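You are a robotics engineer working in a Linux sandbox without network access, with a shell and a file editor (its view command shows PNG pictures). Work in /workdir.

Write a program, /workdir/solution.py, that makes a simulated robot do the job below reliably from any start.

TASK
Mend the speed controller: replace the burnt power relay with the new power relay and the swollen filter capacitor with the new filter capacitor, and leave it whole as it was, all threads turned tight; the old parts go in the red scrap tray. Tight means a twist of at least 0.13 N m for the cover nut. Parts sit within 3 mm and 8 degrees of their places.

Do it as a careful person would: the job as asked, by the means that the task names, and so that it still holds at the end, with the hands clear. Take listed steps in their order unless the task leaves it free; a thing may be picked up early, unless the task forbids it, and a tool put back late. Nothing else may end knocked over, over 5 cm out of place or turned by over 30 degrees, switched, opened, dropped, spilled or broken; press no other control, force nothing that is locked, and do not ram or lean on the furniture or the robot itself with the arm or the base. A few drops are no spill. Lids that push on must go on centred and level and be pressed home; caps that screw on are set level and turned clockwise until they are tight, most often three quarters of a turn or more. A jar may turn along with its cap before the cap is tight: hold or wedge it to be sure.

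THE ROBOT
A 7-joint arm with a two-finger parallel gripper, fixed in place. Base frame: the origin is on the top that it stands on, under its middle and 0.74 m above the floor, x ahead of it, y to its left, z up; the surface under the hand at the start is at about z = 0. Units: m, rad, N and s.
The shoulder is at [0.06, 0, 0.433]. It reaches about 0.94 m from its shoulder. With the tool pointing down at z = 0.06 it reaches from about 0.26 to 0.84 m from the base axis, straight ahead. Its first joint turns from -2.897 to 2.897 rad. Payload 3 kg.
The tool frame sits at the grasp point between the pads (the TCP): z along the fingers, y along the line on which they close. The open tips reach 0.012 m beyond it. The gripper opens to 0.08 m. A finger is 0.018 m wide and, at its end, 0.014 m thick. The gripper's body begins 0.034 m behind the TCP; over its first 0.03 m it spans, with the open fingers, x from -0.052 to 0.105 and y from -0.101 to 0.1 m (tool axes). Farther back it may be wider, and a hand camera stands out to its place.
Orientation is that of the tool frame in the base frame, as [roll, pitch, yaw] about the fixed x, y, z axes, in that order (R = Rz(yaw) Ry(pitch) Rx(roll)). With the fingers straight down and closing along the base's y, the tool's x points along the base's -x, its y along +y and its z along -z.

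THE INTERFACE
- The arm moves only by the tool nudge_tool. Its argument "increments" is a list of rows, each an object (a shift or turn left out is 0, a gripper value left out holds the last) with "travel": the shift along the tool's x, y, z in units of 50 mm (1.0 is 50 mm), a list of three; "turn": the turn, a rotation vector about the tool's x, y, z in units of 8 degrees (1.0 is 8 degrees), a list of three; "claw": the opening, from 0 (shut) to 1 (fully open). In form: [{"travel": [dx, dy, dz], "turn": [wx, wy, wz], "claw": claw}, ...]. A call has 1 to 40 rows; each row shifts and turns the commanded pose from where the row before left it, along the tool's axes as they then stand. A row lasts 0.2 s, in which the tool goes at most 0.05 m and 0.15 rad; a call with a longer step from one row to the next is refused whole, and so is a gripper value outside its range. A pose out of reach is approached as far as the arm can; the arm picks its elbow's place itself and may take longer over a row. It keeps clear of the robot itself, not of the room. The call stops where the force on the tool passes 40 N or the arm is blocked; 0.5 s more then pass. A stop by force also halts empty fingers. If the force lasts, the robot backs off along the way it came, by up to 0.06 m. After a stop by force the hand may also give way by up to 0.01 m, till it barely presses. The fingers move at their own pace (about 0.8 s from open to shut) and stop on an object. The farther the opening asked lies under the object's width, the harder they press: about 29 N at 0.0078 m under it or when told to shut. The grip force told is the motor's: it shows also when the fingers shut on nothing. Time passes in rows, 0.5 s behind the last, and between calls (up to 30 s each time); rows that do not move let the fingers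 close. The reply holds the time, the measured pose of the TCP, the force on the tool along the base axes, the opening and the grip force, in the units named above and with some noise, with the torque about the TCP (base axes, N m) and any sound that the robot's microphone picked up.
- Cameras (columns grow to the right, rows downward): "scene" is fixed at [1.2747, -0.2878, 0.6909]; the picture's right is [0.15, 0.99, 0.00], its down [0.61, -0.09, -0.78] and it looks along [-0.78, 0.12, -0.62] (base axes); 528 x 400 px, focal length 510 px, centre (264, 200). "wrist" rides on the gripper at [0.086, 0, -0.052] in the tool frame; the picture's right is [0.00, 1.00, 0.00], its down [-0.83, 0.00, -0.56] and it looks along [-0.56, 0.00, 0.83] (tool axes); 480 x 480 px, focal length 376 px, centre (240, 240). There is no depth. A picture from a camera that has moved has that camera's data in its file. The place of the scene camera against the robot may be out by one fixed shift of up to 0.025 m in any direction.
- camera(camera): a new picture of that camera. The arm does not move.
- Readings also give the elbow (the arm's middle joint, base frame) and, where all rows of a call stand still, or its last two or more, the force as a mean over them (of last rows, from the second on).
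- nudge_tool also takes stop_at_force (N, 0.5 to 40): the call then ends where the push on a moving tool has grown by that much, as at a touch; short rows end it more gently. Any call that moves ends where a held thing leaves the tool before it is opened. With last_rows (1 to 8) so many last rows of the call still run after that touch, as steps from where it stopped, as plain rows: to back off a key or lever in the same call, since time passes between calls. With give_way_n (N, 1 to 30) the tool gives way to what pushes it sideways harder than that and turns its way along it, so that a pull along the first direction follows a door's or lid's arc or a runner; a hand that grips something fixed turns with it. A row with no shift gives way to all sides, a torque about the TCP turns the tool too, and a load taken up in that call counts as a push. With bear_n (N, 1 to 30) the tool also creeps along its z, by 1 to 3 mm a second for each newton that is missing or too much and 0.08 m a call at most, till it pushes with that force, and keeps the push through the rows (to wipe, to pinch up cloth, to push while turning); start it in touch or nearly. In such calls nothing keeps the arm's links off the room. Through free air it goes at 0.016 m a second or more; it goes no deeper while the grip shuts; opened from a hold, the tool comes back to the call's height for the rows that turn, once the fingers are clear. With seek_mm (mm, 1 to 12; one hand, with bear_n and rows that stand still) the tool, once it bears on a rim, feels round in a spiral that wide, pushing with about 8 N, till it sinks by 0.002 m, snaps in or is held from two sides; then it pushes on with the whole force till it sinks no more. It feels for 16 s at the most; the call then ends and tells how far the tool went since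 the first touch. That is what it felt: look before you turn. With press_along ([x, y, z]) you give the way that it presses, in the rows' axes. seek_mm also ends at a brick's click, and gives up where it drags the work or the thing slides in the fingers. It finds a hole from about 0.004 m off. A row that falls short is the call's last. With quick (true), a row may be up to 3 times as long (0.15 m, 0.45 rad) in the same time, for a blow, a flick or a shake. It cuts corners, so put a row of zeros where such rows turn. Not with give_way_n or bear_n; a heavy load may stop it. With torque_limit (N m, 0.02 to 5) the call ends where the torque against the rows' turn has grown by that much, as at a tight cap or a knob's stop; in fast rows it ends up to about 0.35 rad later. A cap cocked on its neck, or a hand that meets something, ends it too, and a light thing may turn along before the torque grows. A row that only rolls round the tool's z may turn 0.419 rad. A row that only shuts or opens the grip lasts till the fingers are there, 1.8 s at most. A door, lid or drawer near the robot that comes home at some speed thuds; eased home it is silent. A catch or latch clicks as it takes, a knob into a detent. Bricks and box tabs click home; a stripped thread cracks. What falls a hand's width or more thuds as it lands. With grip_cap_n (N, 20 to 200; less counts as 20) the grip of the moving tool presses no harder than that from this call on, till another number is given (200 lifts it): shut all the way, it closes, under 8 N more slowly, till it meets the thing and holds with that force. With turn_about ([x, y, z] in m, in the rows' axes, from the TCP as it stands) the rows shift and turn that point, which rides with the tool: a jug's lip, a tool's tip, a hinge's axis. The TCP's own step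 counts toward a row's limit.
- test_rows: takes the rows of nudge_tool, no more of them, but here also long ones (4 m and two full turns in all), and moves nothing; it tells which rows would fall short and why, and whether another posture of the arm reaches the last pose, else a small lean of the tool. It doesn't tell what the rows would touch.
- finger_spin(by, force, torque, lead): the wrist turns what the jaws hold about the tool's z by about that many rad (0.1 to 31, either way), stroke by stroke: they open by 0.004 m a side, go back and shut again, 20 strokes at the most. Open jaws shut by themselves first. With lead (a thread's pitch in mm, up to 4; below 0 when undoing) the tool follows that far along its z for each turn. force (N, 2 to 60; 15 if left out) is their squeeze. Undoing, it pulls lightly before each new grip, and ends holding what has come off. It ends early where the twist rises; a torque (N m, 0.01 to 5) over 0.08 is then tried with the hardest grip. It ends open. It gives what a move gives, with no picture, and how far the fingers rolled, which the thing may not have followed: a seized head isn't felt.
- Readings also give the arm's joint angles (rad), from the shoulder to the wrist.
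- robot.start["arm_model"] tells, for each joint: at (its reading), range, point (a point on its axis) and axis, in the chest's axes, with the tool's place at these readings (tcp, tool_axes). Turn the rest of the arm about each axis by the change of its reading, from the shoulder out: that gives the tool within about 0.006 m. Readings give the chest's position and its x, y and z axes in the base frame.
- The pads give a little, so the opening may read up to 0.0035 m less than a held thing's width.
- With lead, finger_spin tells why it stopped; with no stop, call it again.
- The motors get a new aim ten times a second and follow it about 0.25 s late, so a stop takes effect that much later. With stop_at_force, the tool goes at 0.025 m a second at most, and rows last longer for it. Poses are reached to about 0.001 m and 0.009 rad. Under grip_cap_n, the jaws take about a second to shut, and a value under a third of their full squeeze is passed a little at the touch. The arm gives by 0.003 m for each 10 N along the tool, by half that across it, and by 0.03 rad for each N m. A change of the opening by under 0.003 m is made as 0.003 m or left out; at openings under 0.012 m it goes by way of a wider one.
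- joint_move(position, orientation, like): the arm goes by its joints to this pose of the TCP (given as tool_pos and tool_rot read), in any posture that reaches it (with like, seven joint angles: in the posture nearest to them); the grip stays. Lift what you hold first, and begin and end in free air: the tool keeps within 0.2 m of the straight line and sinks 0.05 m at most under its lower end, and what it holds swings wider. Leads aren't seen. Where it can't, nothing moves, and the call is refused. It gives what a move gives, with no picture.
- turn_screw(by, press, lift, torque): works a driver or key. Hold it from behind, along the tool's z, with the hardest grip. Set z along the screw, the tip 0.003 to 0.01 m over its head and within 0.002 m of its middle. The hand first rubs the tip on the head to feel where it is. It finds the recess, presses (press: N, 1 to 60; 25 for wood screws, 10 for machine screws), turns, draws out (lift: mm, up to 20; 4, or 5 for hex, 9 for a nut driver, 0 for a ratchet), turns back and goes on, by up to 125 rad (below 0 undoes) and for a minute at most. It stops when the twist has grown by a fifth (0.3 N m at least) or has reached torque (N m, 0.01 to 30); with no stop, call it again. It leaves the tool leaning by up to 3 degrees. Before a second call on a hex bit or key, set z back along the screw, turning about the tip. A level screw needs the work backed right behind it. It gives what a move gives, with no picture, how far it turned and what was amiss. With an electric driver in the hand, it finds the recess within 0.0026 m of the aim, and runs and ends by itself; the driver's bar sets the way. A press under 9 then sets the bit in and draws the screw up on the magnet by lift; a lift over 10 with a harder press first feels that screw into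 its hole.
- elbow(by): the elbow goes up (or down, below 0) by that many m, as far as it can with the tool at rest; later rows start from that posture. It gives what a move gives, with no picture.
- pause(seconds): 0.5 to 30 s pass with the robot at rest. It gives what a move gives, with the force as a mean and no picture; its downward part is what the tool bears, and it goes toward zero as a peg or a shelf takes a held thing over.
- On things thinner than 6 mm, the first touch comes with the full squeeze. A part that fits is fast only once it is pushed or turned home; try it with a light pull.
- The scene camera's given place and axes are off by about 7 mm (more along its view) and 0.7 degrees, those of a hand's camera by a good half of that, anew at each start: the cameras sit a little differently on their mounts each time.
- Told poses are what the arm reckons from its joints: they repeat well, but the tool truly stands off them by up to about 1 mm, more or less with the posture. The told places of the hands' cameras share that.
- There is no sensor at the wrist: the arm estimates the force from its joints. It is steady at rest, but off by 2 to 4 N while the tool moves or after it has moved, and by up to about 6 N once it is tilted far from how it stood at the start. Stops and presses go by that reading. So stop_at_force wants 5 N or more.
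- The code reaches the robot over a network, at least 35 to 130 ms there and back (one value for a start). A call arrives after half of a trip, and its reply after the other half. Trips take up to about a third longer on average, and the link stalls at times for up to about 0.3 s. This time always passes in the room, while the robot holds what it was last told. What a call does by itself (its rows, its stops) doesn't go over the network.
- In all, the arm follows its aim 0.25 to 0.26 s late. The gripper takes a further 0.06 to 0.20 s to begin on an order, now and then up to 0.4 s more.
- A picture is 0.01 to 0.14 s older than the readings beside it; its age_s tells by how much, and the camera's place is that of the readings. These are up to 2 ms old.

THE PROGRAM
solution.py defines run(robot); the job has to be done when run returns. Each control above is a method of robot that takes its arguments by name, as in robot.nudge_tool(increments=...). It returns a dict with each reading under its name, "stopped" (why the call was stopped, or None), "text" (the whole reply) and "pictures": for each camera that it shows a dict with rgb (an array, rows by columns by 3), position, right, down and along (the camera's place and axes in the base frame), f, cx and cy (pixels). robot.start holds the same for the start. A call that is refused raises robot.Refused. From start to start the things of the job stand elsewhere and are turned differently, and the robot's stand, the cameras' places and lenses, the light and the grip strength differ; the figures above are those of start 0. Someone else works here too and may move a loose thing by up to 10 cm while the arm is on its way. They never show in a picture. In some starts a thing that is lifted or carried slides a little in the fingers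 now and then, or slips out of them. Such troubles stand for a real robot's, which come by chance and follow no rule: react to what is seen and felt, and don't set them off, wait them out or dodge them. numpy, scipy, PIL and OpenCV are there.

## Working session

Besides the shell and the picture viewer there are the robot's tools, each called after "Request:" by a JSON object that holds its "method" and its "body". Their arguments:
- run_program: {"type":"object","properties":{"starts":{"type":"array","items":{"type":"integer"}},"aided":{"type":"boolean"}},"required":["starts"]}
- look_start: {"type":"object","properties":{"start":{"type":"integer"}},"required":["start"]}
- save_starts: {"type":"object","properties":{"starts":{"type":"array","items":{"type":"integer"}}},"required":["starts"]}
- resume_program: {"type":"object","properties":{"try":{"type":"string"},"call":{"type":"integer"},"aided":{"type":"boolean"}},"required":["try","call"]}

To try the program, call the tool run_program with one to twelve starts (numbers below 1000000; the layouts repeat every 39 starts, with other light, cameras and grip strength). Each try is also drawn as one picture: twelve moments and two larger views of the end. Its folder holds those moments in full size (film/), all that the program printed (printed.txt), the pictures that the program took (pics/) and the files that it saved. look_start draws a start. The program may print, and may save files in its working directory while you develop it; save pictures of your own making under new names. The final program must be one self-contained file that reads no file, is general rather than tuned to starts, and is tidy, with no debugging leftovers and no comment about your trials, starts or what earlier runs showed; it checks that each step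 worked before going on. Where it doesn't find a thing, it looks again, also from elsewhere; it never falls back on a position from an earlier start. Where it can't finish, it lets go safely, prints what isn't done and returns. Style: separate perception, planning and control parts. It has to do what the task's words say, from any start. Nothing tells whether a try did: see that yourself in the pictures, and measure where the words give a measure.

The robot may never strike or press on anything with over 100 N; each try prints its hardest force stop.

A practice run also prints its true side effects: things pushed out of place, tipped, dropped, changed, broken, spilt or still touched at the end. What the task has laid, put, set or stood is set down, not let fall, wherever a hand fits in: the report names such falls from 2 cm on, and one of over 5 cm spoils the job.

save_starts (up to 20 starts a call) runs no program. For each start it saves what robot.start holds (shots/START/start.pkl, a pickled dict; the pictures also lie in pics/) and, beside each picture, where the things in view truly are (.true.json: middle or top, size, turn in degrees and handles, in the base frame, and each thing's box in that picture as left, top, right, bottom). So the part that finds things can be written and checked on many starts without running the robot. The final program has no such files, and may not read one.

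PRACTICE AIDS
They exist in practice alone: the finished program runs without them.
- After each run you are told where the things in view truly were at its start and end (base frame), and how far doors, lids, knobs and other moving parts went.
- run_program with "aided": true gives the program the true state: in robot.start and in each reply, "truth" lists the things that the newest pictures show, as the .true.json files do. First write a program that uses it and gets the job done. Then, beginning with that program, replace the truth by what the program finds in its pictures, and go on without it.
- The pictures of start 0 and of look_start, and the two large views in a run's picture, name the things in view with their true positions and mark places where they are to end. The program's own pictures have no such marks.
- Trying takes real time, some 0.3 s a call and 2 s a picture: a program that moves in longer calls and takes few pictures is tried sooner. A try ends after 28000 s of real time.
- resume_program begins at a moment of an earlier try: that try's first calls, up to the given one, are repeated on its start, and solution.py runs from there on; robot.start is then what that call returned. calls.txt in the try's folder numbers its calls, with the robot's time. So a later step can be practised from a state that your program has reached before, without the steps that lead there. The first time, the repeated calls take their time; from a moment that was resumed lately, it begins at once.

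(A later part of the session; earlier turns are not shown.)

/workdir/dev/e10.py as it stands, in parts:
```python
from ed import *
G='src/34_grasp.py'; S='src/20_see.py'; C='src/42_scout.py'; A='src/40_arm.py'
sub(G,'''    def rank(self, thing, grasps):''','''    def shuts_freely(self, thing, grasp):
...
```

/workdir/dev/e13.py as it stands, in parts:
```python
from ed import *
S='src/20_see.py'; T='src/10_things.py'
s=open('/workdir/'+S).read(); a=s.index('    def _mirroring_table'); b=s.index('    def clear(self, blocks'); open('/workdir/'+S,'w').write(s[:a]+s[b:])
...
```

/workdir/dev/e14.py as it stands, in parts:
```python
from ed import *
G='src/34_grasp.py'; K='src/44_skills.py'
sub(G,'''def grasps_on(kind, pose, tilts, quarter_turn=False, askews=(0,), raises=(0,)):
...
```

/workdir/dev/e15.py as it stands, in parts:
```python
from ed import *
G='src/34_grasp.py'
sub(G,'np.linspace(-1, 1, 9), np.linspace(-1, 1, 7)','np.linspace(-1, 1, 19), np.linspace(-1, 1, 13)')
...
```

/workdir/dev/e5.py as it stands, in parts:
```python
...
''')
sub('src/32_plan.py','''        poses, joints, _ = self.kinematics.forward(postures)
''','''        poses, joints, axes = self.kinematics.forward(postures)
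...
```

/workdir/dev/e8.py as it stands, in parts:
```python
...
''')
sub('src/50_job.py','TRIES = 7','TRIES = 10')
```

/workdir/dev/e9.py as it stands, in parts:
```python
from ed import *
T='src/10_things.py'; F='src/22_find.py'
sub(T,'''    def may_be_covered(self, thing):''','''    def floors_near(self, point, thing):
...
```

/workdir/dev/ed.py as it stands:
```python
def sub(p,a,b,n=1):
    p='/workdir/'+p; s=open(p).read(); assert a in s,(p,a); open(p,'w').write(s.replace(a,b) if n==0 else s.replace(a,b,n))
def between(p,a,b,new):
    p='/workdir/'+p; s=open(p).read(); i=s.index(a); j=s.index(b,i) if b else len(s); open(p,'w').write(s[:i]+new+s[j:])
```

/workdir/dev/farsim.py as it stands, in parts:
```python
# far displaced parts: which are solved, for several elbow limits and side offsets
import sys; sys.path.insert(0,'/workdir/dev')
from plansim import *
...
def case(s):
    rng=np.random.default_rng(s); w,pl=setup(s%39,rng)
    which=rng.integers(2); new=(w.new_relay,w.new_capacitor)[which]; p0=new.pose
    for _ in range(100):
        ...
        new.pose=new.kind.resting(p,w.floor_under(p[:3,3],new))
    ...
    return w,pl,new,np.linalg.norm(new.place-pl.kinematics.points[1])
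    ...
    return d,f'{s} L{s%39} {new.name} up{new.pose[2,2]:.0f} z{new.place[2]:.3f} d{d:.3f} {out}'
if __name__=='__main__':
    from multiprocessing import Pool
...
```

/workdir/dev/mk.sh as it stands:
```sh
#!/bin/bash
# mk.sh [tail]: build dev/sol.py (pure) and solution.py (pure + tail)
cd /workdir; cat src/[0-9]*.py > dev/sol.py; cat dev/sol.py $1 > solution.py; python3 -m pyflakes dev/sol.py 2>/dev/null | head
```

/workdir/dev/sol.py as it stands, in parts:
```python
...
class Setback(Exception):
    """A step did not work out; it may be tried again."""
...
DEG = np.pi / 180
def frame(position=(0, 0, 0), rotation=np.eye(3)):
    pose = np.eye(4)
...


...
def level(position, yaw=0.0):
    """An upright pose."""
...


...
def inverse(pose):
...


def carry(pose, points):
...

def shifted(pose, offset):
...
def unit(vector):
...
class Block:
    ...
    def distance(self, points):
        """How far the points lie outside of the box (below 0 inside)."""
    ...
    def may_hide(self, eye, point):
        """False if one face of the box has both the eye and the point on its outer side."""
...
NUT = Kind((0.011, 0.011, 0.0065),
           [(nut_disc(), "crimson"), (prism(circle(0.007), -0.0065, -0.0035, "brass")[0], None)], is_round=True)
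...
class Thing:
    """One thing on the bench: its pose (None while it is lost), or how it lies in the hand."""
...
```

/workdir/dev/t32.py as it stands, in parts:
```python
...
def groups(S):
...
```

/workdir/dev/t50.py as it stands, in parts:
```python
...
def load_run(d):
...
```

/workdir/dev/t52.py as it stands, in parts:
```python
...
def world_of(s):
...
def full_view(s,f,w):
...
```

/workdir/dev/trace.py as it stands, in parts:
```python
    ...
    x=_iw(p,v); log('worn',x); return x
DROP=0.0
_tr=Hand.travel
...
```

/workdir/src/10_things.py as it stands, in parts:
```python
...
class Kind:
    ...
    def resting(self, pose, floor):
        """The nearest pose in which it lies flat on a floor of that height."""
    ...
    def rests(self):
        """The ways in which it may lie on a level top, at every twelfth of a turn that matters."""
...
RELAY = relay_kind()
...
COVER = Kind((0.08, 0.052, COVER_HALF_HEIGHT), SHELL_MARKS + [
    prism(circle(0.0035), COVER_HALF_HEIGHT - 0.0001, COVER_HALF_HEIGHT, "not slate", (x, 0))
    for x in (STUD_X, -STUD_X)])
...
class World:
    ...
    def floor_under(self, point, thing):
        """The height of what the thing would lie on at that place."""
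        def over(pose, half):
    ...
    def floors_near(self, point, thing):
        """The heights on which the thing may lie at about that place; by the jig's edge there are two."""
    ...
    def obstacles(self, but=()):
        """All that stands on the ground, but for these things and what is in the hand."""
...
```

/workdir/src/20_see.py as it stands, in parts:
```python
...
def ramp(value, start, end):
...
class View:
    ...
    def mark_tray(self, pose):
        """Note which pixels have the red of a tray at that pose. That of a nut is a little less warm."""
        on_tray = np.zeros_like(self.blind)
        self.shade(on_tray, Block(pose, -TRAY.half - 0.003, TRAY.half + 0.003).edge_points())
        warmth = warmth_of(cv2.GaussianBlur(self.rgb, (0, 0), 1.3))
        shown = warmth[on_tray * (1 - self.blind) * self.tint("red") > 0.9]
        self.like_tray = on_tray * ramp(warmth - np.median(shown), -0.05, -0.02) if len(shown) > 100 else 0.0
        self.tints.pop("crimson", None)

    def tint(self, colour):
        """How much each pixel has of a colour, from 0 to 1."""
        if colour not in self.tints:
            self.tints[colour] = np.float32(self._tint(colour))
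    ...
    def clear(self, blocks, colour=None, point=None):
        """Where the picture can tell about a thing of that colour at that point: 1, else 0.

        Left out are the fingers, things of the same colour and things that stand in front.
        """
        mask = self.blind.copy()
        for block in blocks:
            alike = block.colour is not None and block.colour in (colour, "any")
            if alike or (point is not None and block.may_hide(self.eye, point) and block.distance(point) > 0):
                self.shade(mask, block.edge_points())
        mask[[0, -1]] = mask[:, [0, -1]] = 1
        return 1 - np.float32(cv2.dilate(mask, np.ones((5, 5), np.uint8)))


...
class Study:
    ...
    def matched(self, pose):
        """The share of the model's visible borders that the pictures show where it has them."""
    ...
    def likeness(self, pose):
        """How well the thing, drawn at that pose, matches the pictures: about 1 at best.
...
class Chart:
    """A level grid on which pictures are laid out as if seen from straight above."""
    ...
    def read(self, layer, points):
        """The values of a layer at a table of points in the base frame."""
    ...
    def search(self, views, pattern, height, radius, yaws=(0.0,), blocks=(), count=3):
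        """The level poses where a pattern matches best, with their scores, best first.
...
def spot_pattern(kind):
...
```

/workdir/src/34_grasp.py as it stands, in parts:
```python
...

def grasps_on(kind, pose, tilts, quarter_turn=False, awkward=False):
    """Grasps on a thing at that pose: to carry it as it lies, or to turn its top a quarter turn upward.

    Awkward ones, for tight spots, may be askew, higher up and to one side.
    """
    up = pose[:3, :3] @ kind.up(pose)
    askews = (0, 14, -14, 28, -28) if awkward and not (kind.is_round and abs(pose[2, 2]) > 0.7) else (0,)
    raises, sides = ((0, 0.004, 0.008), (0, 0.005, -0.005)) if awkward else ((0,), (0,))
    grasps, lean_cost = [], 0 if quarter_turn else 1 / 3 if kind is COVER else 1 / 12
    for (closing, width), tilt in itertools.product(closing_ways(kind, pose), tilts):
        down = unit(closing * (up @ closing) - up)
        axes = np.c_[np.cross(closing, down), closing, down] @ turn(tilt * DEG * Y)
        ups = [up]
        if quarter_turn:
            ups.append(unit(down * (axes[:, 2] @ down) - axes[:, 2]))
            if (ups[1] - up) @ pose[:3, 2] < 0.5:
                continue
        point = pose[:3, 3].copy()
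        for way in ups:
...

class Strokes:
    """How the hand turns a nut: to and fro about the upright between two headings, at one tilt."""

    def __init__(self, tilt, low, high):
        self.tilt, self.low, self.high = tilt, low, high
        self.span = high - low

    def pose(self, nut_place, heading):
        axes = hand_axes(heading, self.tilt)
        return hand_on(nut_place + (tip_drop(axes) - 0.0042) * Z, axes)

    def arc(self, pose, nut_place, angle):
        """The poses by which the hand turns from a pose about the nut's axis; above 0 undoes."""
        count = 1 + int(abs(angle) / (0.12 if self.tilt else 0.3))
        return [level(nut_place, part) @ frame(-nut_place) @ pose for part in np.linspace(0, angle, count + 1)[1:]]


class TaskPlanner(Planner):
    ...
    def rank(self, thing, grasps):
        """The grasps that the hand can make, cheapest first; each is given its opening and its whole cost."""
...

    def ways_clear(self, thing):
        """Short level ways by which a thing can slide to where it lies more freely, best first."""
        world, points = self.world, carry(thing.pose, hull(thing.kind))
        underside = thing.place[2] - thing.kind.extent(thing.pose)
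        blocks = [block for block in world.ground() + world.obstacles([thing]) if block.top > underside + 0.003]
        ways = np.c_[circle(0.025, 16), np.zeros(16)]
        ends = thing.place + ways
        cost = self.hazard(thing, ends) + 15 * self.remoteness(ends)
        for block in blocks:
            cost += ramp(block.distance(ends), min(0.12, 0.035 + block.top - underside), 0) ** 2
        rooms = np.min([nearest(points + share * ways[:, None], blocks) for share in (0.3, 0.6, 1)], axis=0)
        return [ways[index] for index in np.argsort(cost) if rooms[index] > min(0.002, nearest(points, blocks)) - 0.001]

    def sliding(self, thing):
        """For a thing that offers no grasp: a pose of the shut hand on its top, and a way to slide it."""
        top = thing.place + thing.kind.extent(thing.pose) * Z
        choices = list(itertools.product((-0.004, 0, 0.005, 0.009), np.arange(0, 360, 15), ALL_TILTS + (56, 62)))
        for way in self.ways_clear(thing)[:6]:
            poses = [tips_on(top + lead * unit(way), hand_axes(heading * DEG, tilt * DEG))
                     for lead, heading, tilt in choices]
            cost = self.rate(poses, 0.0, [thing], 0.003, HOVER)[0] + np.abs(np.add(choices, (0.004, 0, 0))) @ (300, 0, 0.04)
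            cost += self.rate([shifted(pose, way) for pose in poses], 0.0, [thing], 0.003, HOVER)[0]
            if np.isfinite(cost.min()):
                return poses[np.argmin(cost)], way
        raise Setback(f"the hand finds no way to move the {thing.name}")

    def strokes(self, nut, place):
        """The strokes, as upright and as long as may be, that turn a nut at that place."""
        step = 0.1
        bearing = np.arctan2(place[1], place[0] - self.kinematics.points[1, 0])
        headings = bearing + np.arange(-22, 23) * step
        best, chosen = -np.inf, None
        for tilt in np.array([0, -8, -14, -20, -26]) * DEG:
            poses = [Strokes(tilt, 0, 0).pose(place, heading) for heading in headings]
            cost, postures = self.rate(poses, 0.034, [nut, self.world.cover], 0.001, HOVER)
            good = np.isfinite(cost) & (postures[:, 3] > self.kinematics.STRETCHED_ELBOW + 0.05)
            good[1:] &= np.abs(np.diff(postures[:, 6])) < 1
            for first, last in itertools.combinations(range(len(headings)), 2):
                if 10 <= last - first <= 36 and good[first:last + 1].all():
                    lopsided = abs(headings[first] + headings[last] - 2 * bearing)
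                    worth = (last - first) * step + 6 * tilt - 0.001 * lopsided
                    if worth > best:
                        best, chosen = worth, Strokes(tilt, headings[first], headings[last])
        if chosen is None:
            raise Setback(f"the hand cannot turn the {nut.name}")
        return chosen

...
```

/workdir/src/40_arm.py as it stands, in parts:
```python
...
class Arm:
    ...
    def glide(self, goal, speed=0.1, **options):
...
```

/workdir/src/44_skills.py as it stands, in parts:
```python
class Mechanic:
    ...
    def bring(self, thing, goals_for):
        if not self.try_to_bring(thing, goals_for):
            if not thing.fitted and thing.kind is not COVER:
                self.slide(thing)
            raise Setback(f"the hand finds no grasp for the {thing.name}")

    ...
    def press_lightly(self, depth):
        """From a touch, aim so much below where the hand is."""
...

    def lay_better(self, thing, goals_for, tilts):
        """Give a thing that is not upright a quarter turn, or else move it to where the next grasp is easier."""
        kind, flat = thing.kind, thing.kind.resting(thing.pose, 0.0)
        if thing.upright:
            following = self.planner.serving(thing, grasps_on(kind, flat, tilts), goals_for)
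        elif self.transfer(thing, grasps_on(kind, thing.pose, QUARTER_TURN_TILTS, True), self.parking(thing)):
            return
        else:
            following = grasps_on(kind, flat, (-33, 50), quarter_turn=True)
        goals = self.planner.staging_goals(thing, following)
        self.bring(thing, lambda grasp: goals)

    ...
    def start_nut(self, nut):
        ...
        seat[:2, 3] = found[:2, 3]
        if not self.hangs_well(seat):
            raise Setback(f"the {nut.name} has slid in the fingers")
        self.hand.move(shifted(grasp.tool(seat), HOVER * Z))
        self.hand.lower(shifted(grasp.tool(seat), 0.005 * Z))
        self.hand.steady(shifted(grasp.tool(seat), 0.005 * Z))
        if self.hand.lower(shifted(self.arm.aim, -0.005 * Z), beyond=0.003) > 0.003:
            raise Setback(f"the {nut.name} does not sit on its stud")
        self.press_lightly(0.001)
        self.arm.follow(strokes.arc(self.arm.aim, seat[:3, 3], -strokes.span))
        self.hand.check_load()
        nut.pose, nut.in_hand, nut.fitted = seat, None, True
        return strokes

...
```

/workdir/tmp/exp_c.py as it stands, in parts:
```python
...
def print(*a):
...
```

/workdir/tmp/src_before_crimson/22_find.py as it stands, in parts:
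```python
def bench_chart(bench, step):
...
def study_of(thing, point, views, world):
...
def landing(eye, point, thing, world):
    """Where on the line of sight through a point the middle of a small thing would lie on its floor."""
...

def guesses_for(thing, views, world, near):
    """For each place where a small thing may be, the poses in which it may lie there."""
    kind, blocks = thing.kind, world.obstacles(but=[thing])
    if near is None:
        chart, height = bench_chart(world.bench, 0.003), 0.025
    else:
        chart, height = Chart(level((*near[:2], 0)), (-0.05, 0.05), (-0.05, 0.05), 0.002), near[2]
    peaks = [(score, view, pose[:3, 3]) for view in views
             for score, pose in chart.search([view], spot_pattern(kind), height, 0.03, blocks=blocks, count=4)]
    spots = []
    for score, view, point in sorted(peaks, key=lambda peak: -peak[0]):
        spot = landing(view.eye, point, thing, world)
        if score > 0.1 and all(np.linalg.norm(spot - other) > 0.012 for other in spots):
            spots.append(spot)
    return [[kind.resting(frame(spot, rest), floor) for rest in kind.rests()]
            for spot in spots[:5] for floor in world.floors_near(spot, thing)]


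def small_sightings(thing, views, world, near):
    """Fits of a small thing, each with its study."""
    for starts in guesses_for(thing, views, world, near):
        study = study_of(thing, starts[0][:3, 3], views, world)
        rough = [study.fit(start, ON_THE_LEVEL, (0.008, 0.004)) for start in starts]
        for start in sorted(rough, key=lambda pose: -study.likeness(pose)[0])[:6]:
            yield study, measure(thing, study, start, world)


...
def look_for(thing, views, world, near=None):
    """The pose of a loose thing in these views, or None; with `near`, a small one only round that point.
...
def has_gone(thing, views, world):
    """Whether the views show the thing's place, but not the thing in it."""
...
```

```bash
cd /workdir && cat > tmp/e.py <<'EOF'
import sys; sys.path.insert(0,'/workdir/dev')
from ed import *
T='src/10_things.py'; S='src/20_see.py'; F='src/22_find.py'; K='src/30_kin.py'; P='src/32_plan.py'; G='src/34_grasp.py'
A='src/40_arm.py'; C='src/42_scout.py'; M='src/44_skills.py'; J='src/50_job.py'
open('tmp/src_with_slide_34.py','w').write(open(G).read()); open('tmp/src_with_slide_44.py','w').write(open(M).read())
between(G,'    def ways_clear(self, thing):','    def strokes(self, nut, place):','')
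between(M,'            if not thing.fitted and thing.kind is not COVER:\n                self.slide','    def lay_better(','''            raise Setback(f"the hand finds no way to move the {thing.name}")

''')
sub(M,'''        self.press_lightly(0.001)
''','''        self.arm.glide(shifted(self.arm.aim, (self.arm.pose[2, 3] - self.arm.aim[2, 3] - 0.001) * Z))
''')
EOF
python3 tmp/e.py; dev/mk.sh; cat > dev/farsim2.py <<'EOF'
from farsim import *
src=open('/workdir/src/34_grasp.py').read(); i=src.index('def grasps_on'); j=src.index('class Strokes')
def variant(sides,askews):
    g=dict(sol.__dict__); exec(src[i:j].replace('(0, 0.005, -0.005)',repr(sides)).replace('(0, 14, -14, 28, -28)',repr(askews)),g); return g['grasps_on']
V=[variant(s,a) for s,a in (((0,.005,-.005),(0,14,-14,28,-28)),((.01,-.01),(0,14,-14,28,-28)),((.014,-.014),(0,14,-14,28,-28)),((0,.005,-.005),(40,-40)),((.01,-.01),(40,-40)))]
def one(s):
    w,pl,new,d=case(s); out=[]
    for v in V:
        r=pl.rank(new,v(new.kind,new.pose,(32,40,44,48,52),awkward=True)); out.append((len(r),min([abs(round(g.askew/DEG)) for g in r],default=-1)))
    return f'{s} L{s%39} {carry(inverse(w.bench),new.place)*1000} d{d:.3f} {out}'
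if __name__=='__main__':
    from multiprocessing import Pool
    with Pool(2) as p:
        for r in p.imap(one,[10,74,152,191,214,253,374,425,464,526,581,603,659,681,698,726,751]): print(r,flush=True)
EOF
cd dev; OMP_NUM_THREADS=1 timeout 550 python3 farsim2.py
```

```text
10 L10 [-209.41103143  -10.73943348   18.        ] d0.955 [(0, -1), (1, 14), (1, 14), (0, -1), (0, -1)]
74 L35 [-173.95779293   62.5294373    18.        ] d0.946 [(0, -1), (0, -1), (0, -1), (0, -1), (0, -1)]
152 L35 [-192.87523091   23.8475656    18.        ] d0.968 [(0, -1), (0, -1), (0, -1), (0, -1), (0, -1)]
191 L35 [-193.61472625   -0.8004862    18.        ] d0.973 [(0, -1), (0, -1), (0, -1), (0, -1), (0, -1)]
214 L19 [-230.75581025   34.76945707   18.        ] d0.957 [(0, -1), (0, -1), (0, -1), (0, -1), (0, -1)]
253 L19 [-228.50281577   13.1572672    18.        ] d0.952 [(0, -1), (1, 28), (3, 28), (0, -1), (0, -1)]
374 L23 [ -53.98011943 -133.67576932   10.        ] d0.939 [(0, -1), (0, -1), (0, -1), (0, -1), (0, -1)]
425 L35 [-209.66464538    3.03984501   18.        ] d0.986 [(0, -1), (0, -1), (0, -1), (0, -1), (0, -1)]
464 L35 [-164.96398965   31.1370249    18.        ] d0.942 [(0, -1), (0, -1), (0, -1), (0, -1), (0, -1)]
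526 L19 [-240.44677207    3.58832204   18.        ] d0.961 [(0, -1), (0, -1), (0, -1), (0, -1), (0, -1)]
581 L35 [-146.03225287  -84.07265978   18.        ] d0.951 [(1, 14), (0, -1), (0, -1), (0, -1), (0, -1)]
603 L18 [ -52.35705654 -184.61767258   10.        ] d0.956 [(0, -1), (4, 14), (15, 0), (0, -1), (0, -1)]
659 L35 [-160.86177107  -45.98753699   18.        ] d0.954 [(0, -1), (0, -1), (0, -1), (0, -1), (0, -1)]
681 L18 [ -57.92264707 -100.59310061   18.        ] d0.927 [(0, -1), (0, -1), (0, -1), (0, -1), (0, -1)]
698 L35 [-138.74209444  -86.32382231   18.        ] d0.945 [(0, -1), (0, -1), (0, -1), (0, -1), (0, -1)]
726 L24 [ -69.29737323 -133.44401547   10.        ] d0.946 [(0, -1), (0, -1), (0, -1), (0, -1), (0, -1)]
751 L10 [-186.60770175  -66.12281635   18.        ] d0.951 [(0, -1), (2, 0), (0, -1), (0, -1), (0, -1)]
```

```bash
cd /workdir && cat > tmp/e.py <<'EOF'
import sys; sys.path.insert(0,'/workdir/dev')
from ed import *
T='src/10_things.py'; S='src/20_see.py'; F='src/22_find.py'; K='src/30_kin.py'; P='src/32_plan.py'; G='src/34_grasp.py'
A='src/40_arm.py'; C='src/42_scout.py'; M='src/44_skills.py'; J='src/50_job.py'
sub(G,'''    raises, sides = ((0, 0.004, 0.008), (0, 0.005, -0.005)) if awkward else ((0,), (0,))
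''','''    raises, sides = ((0, 0.004, 0.008), (0, 0.005, -0.005)) if awkward else ((0,), (0,))
    if awkward and kind is RELAY:
        sides += (0.01, -0.01)
''')
between(F,'def guesses_for(','def small_sightings(','''def perches(sights, thing, world):
    """The places where two lines of sight meet above the floor, next to something that may bear the thing."""
    size, blocks = thing.kind.half.max() + 0.005, world.obstacles(but=[thing])
    for pair in itertools.combinations(sights, 2):
        eyes, points = np.array(pair).transpose(1, 0, 2)
        ways = unit(points - eyes)
        ends = eyes + ways * np.linalg.lstsq(ways.T * [1, -1], eyes[1] - eyes[0], rcond=None)[0][:, None]
        spot = ends.mean(axis=0)
        meet = ways[0] @ ways[1] < 0.96 and np.linalg.norm(ends[0] - ends[1]) < 0.006
        aloft = world.floor_under(spot, thing) + size < spot[2] < 0.12
        if meet and aloft and any(block.distance(spot) < size for block in blocks):
            yield spot


def distinct(spots, count):
    """The first so many of the spots that lie apart from each other."""
    kept = []
    for spot in spots:
        if len(kept) < count and all(np.linalg.norm(spot - other) > 0.012 for other in kept):
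            kept.append(spot)
    return kept


def guesses_for(thing, views, world, near):
    """For each place where a small thing may be, the poses in which it may lie there."""
    kind, blocks = thing.kind, world.obstacles(but=[thing])
    if near is None:
        chart, height = bench_chart(world.bench, 0.003), 0.025
    else:
        chart, height = Chart(level((*near[:2], 0)), (-0.05, 0.05), (-0.05, 0.05), 0.002), near[2]
    peaks = [(score, view.eye, pose[:3, 3]) for view in views
             for score, pose in chart.search([view], spot_pattern(kind), height, 0.03, blocks=blocks, count=4)]
    sights = [(eye, point) for score, eye, point in sorted(peaks, key=lambda peak: -peak[0]) if score > 0.1]
    landings = distinct([landing(eye, point, thing, world) for eye, point in sights], 5)
    guesses = [[kind.resting(frame(spot, rest), floor) for rest in kind.rests()]
               for spot in landings for floor in world.floors_near(spot, thing)]
    return guesses + [[frame(spot, rest) for rest in kind.rests()]
                      for spot in distinct(perches(sights, thing, world), 2)]


''')
sub(S,'''        """Note which pixels have the red of a tray at that pose. That of a nut is a little less warm."""
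''','''        """Note which pixels have the red of a tray at that pose.

        That of a nut is a little less warm, except where the colour of its brass spills over.
        """
''')
sub(S,'''        shown = warmth[on_tray * (1 - self.blind) * self.tint("red") > 0.9]
        self.like_tray = on_tray * ramp(warmth - np.median(shown), -0.05, -0.02) if len(shown) > 100 else 0.0
        self.tints.pop("crimson", None)
''','''        shown = warmth[on_tray * (1 - self.blind) * self.tint("red") > 0.9]
        if len(shown) > 100:
            cooler = np.median(shown) - warmth
            by_brass = cv2.dilate(self.tint("brass"), np.ones((7, 7), np.uint8))
            self.like_tray = on_tray * (1 - by_brass) * (ramp(cooler, 0.05, 0.02) + ramp(cooler, 0.14, 0.2))
            self.tints.pop("crimson", None)
''')
EOF
python3 tmp/e.py; dev/mk.sh; cat > dev/t55.py <<'EOF'
from t52 import *
import time
def test(run,start,idx,true,groups):
    d=f'runs/{run:03d}_start{start}'; snaps,fs=load_run(d); p=np.array(true)
    for calls,near in groups:
        S=[(s,f) for s,f in zip(snaps,fs) if calls[0]<=s['call']<=calls[1]]; w=world_of(S[-1][0]); nut=w.nuts[idx]; n0=nut.pose; nut.pose=None
        V=[full_view(s,f,w) for s,f in S]; t=time.time(); r=look_for(nut,V,w,n0[:3,3] if near else None)
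        if r is None: print(start,calls,len(V),None); continue
        st=study_of(nut,r[:3,3],V,w); nut.pose=r
        print(start,calls,len(V),(r[:3,3]-p)*1000,'up',r[2,2].round(2),'like',np.round(st.likeness(r),2),'m',round(st.matched(r),2),has_gone(nut,V,w),f'{time.time()-t:.1f}s')
test(42,130,1,(0.637,0.103,0.047),[((856,865),0),((866,874),0),((875,883),1)])
test(42,126,0,(0.195,0.522,0.019),[((90,99),0),((100,108),0),((109,114),0),((115,123),0)])
test(42,131,0,(0.217,0.312,0.023),[((90,99),0),((100,108),0),((109,117),0),((118,126),1)])
EOF
export OMP_NUM_THREADS=1; python3 dev/t55.py; python3 dev/t52.py;  python3 dev/t53.py 42 126 0.195 0.522 0.019 86 125 0.05 tmp/a1.png; python3 dev/t53.py 42 130 0.637 0.103 0.047 852 900 0.05 tmp/a3.png;python3 -c "
import cv2,numpy as np
cv2.imwrite('tmp/m2.png',np.vstack([cv2.imread(f'tmp/a{i}.png') for i in (1,3)]))"
```

```text
130 (856, 865) 3 [0.951 0.027 0.638] up 1.0 like [0.67 1.09] m 0.88 False 0.9s
130 (866, 874) 3 [ 0.062 -1.083 -0.934] up 0.99 like [0.8  1.04] m 0.83 False 0.6s
130 (875, 883) 3 [-0.021 -0.782 -0.624] up 1.0 like [0.73 1.04] m 0.84 False 1.2s
126 (90, 99) 3 [-0.126  0.514 -0.5  ] up -1.0 like [0.88 0.97] m 0.85 False 0.7s
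126 (100, 108) 3 [-0.194  1.196 -0.5  ] up -1.0 like [0.84 0.88] m 0.97 False 0.3s
126 (109, 114) 2 [ 1.207  1.982 -0.5  ] up -1.0 like [0.71 0.57] m 0.75 False 0.9s
126 (115, 123) 3 [ 0.144  0.113 -0.5  ] up -1.0 like [0.73 0.68] m 0.81 False 0.8s
131 (90, 99) 3 None
131 (100, 108) 3 None
131 (109, 117) 3 [ 0.856  4.082 -0.   ] up -0.0 like [0.78 0.42] m 0.55 False 0.9s
131 (118, 126) 3 [-0.381 -1.054 -0.   ] up 0.0 like [0.73 0.9 ] m 0.6 False 1.5s
runs/041_start120 none
runs/041_start121 [0.463, 0.156, 0.019] 0 in tray [-33.478 -17.738   0.   ]
   ov1 [ 0.127  2.455 -0.5  ] up 1.0 like [0.71 1.09] m 0.64 gone [np.False_, np.False_, np.False_]
   ov2 [-0.025  2.063 -0.5  ] up 1.0 like [0.88 1.06] m 0.86 gone [np.False_, np.False_, np.False_]
   c1 [ 0.413  0.74  -4.739] up 1.0 like [0.86 1.04] m 0.96 gone [np.False_, np.False_, np.False_]
   c3 [ 0.121  1.455 -0.5  ] up 1.0 like [0.83 1.05] m 0.8 gone [np.False_, np.False_, np.False_]
runs/041_start122 [0.47, 0.052, 0.019] 0 in tray [31.016  0.21  -0.   ]
   ov1 [-0.746  1.36  -0.5  ] up 1.0 like [0.76 1.1 ] m 0.67 gone [np.False_, np.False_, np.False_]
   ov2 [-0.033  1.062  4.   ] up 0.0 like [0.81 1.07] m 0.77 gone [np.False_, np.False_, np.False_]
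   c1 [-0.065  0.379 -4.587] up 1.0 like [0.79 1.04] m 0.87 gone [np.False_, np.False_, np.False_]
   c3 [-0.043  0.774 -0.5  ] up 1.0 like [0.77 1.05] m 0.7 gone [np.False_, np.False_, np.False_]
runs/041_start123 [0.535, -0.245, 0.019] 0 in tray [-32.464  -5.478  -0.   ]
   ov1 [ 0.182  0.316 -0.5  ] up 1.0 like [0.77 1.1 ] m 0.71 gone [np.False_, np.False_, np.False_]
   ov2 [-0.15  -0.296 -0.5  ] up 1.0 like [0.84 1.07] m 0.84 gone [np.False_, np.False_, np.False_]
   c1 [-0.4   -0.51  -4.936] up 1.0 like [0.89 1.04] m 0.95 gone [np.False_, np.False_, np.False_]
   c3 [-0.215 -0.116 -0.5  ] up 1.0 like [0.83 1.04] m 0.74 gone [np.False_, np.False_, np.False_]
runs/041_start124 [0.28, 0.447, 0.019] 0 in tray [  1.432 -16.376   0.   ]
   ov1 [ 2.018  0.643 -0.5  ] up 1.0 like [0.69 1.1 ] m 0.68 gone [np.False_, np.False_, np.False_]
   ov2 [ 0.62   0.321 -0.5  ] up 1.0 like [0.8  1.06] m 0.77 gone [np.False_, np.False_, np.False_]
   c1 [ 1.592 -0.203 -5.867] up 0.99 like [0.82 1.04] m 0.99 gone [np.False_, np.False_, np.False_]
   c3 [ 0.096  0.776 -0.501] up 1.0 like [0.8  1.04] m 0.73 gone [np.False_, np.False_, np.False_]
```

View /workdir/tmp/m2.png

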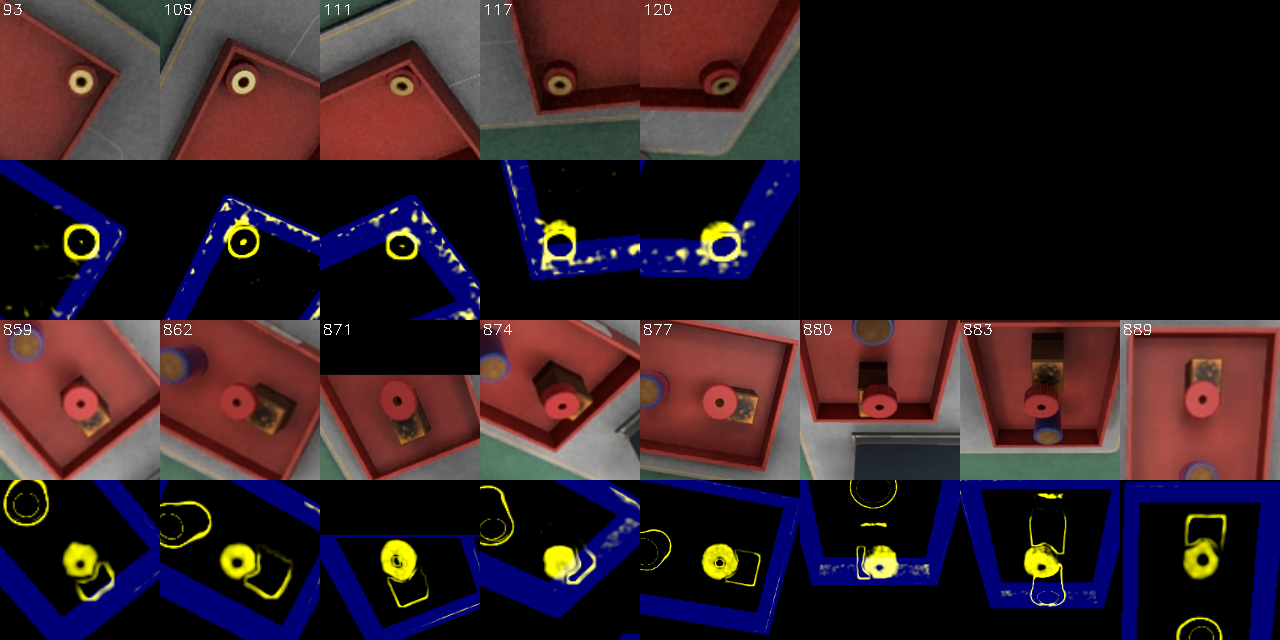

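```bash
cd /workdir && cat > tmp/e.py <<'EOF'
import sys; sys.path.insert(0,'/workdir/dev')
from ed import *
S='src/20_see.py'
sub(S,'''            alike = block.colour is not None and block.colour in (colour, "any")
            if alike or (point is not None and block.may_hide(self.eye, point) and block.distance(point) > 0):
''','''            alike = block.colour is not None and block.colour in (colour, "any")
            in_front = point is not None and block.may_hide(self.eye, point)
            if alike or (in_front and (block.colour or block.distance(point) > 0)):
''')
EOF
python3 tmp/e.py; dev/mk.sh; export OMP_NUM_THREADS=1; python3 dev/t55.py; cat >> dev/t55.py <<'EOF'
# ghosts: look for a nut that is not there
for run,start in ((42,127),(42,129),(42,130)):
    snaps,fs=load_run(f'runs/{run:03d}_start{start}'); groups=[]; 
    for s,f in zip(snaps,fs):
        if 'overview' in s['by'] and s['bench'] is not None and s['world']['scrap tray'][0] is not None and not s['world']['burnt relay'][2]:
            if groups and s['call']-groups[-1][-1][0]['call']<=4 and len(groups[-1])<3: groups[-1].append((s,f))
            else: groups.append([(s,f)])
    out=[]
    for S in groups[:14]:
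        w=world_of(S[-1][0]); V=[full_view(s,f,w) for s,f in S]; r=look_for(Thing('x',NUT),V,w)
        out.append((S[0][0]['call'],None if r is None else (carry(inverse(w.bench),r[:3,3])*1000).round().tolist()))
    print(start,out)
EOF
python3 dev/t55.py | tail -3; sed 's/^DROP=0.0/DROP=0.22/; s/_S.get(.drops.,0)<6/_S.get("drops",0)<4/' dev/trace.py > tmp/drop.py; dev/mk.sh tmp/drop.py
```

```text
130 (856, 865) 3 [0.951 0.027 0.638] up 1.0 like [0.67 1.09] m 0.88 False 0.8s
130 (866, 874) 3 [ -0.831  -7.274 -28.5  ] up 1.0 like [0.72 0.43] m 0.65 False 0.6s
130 (875, 883) 3 [-0.021 -0.782 -0.624] up 1.0 like [0.73 1.04] m 0.84 False 1.1s
126 (90, 99) 3 [-0.126  0.514 -0.5  ] up -1.0 like [0.88 0.97] m 0.85 False 0.8s
126 (100, 108) 3 [-0.194  1.196 -0.5  ] up -1.0 like [0.84 0.88] m 0.97 False 0.3s
126 (109, 114) 2 [ 1.207  1.982 -0.5  ] up -1.0 like [0.71 0.57] m 0.75 False 0.8s
126 (115, 123) 3 [ 0.144  0.113 -0.5  ] up -1.0 like [0.73 0.68] m 0.81 False 0.7s
131 (90, 99) 3 None
131 (100, 108) 3 None
131 (109, 117) 3 [ 0.856  4.082 -0.   ] up -0.0 like [0.78 0.42] m 0.55 False 1.0s
131 (118, 126) 3 [-0.381 -1.054 -0.   ] up 0.0 like [0.73 0.9 ] m 0.6 False 1.4s
127 [(265, None), (303, None), (342, None), (427, None), (458, None), (495, None), (534, None), (605, None), (620, None), (664, None), (702, None), (728, [220.0, -34.0, 19.0]), (765, None), (802, None)]
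129 [(305, None), (342, None), (381, None), (435, None), (466, None), (503, None), (542, None), (595, None), (610, None), (657, None), (786, None), (822, [213.0, 16.0, 18.0]), (859, None), (1032, None)]
130 [(316, None), (342, None), (379, None), (418, None), (476, None), (507, None), (560, None), (575, None), (619, None), (657, None), (695, None), (822, None), (859, [171.0, 31.0, 48.0]), (868, [172.0, 38.0, 18.0])]
```

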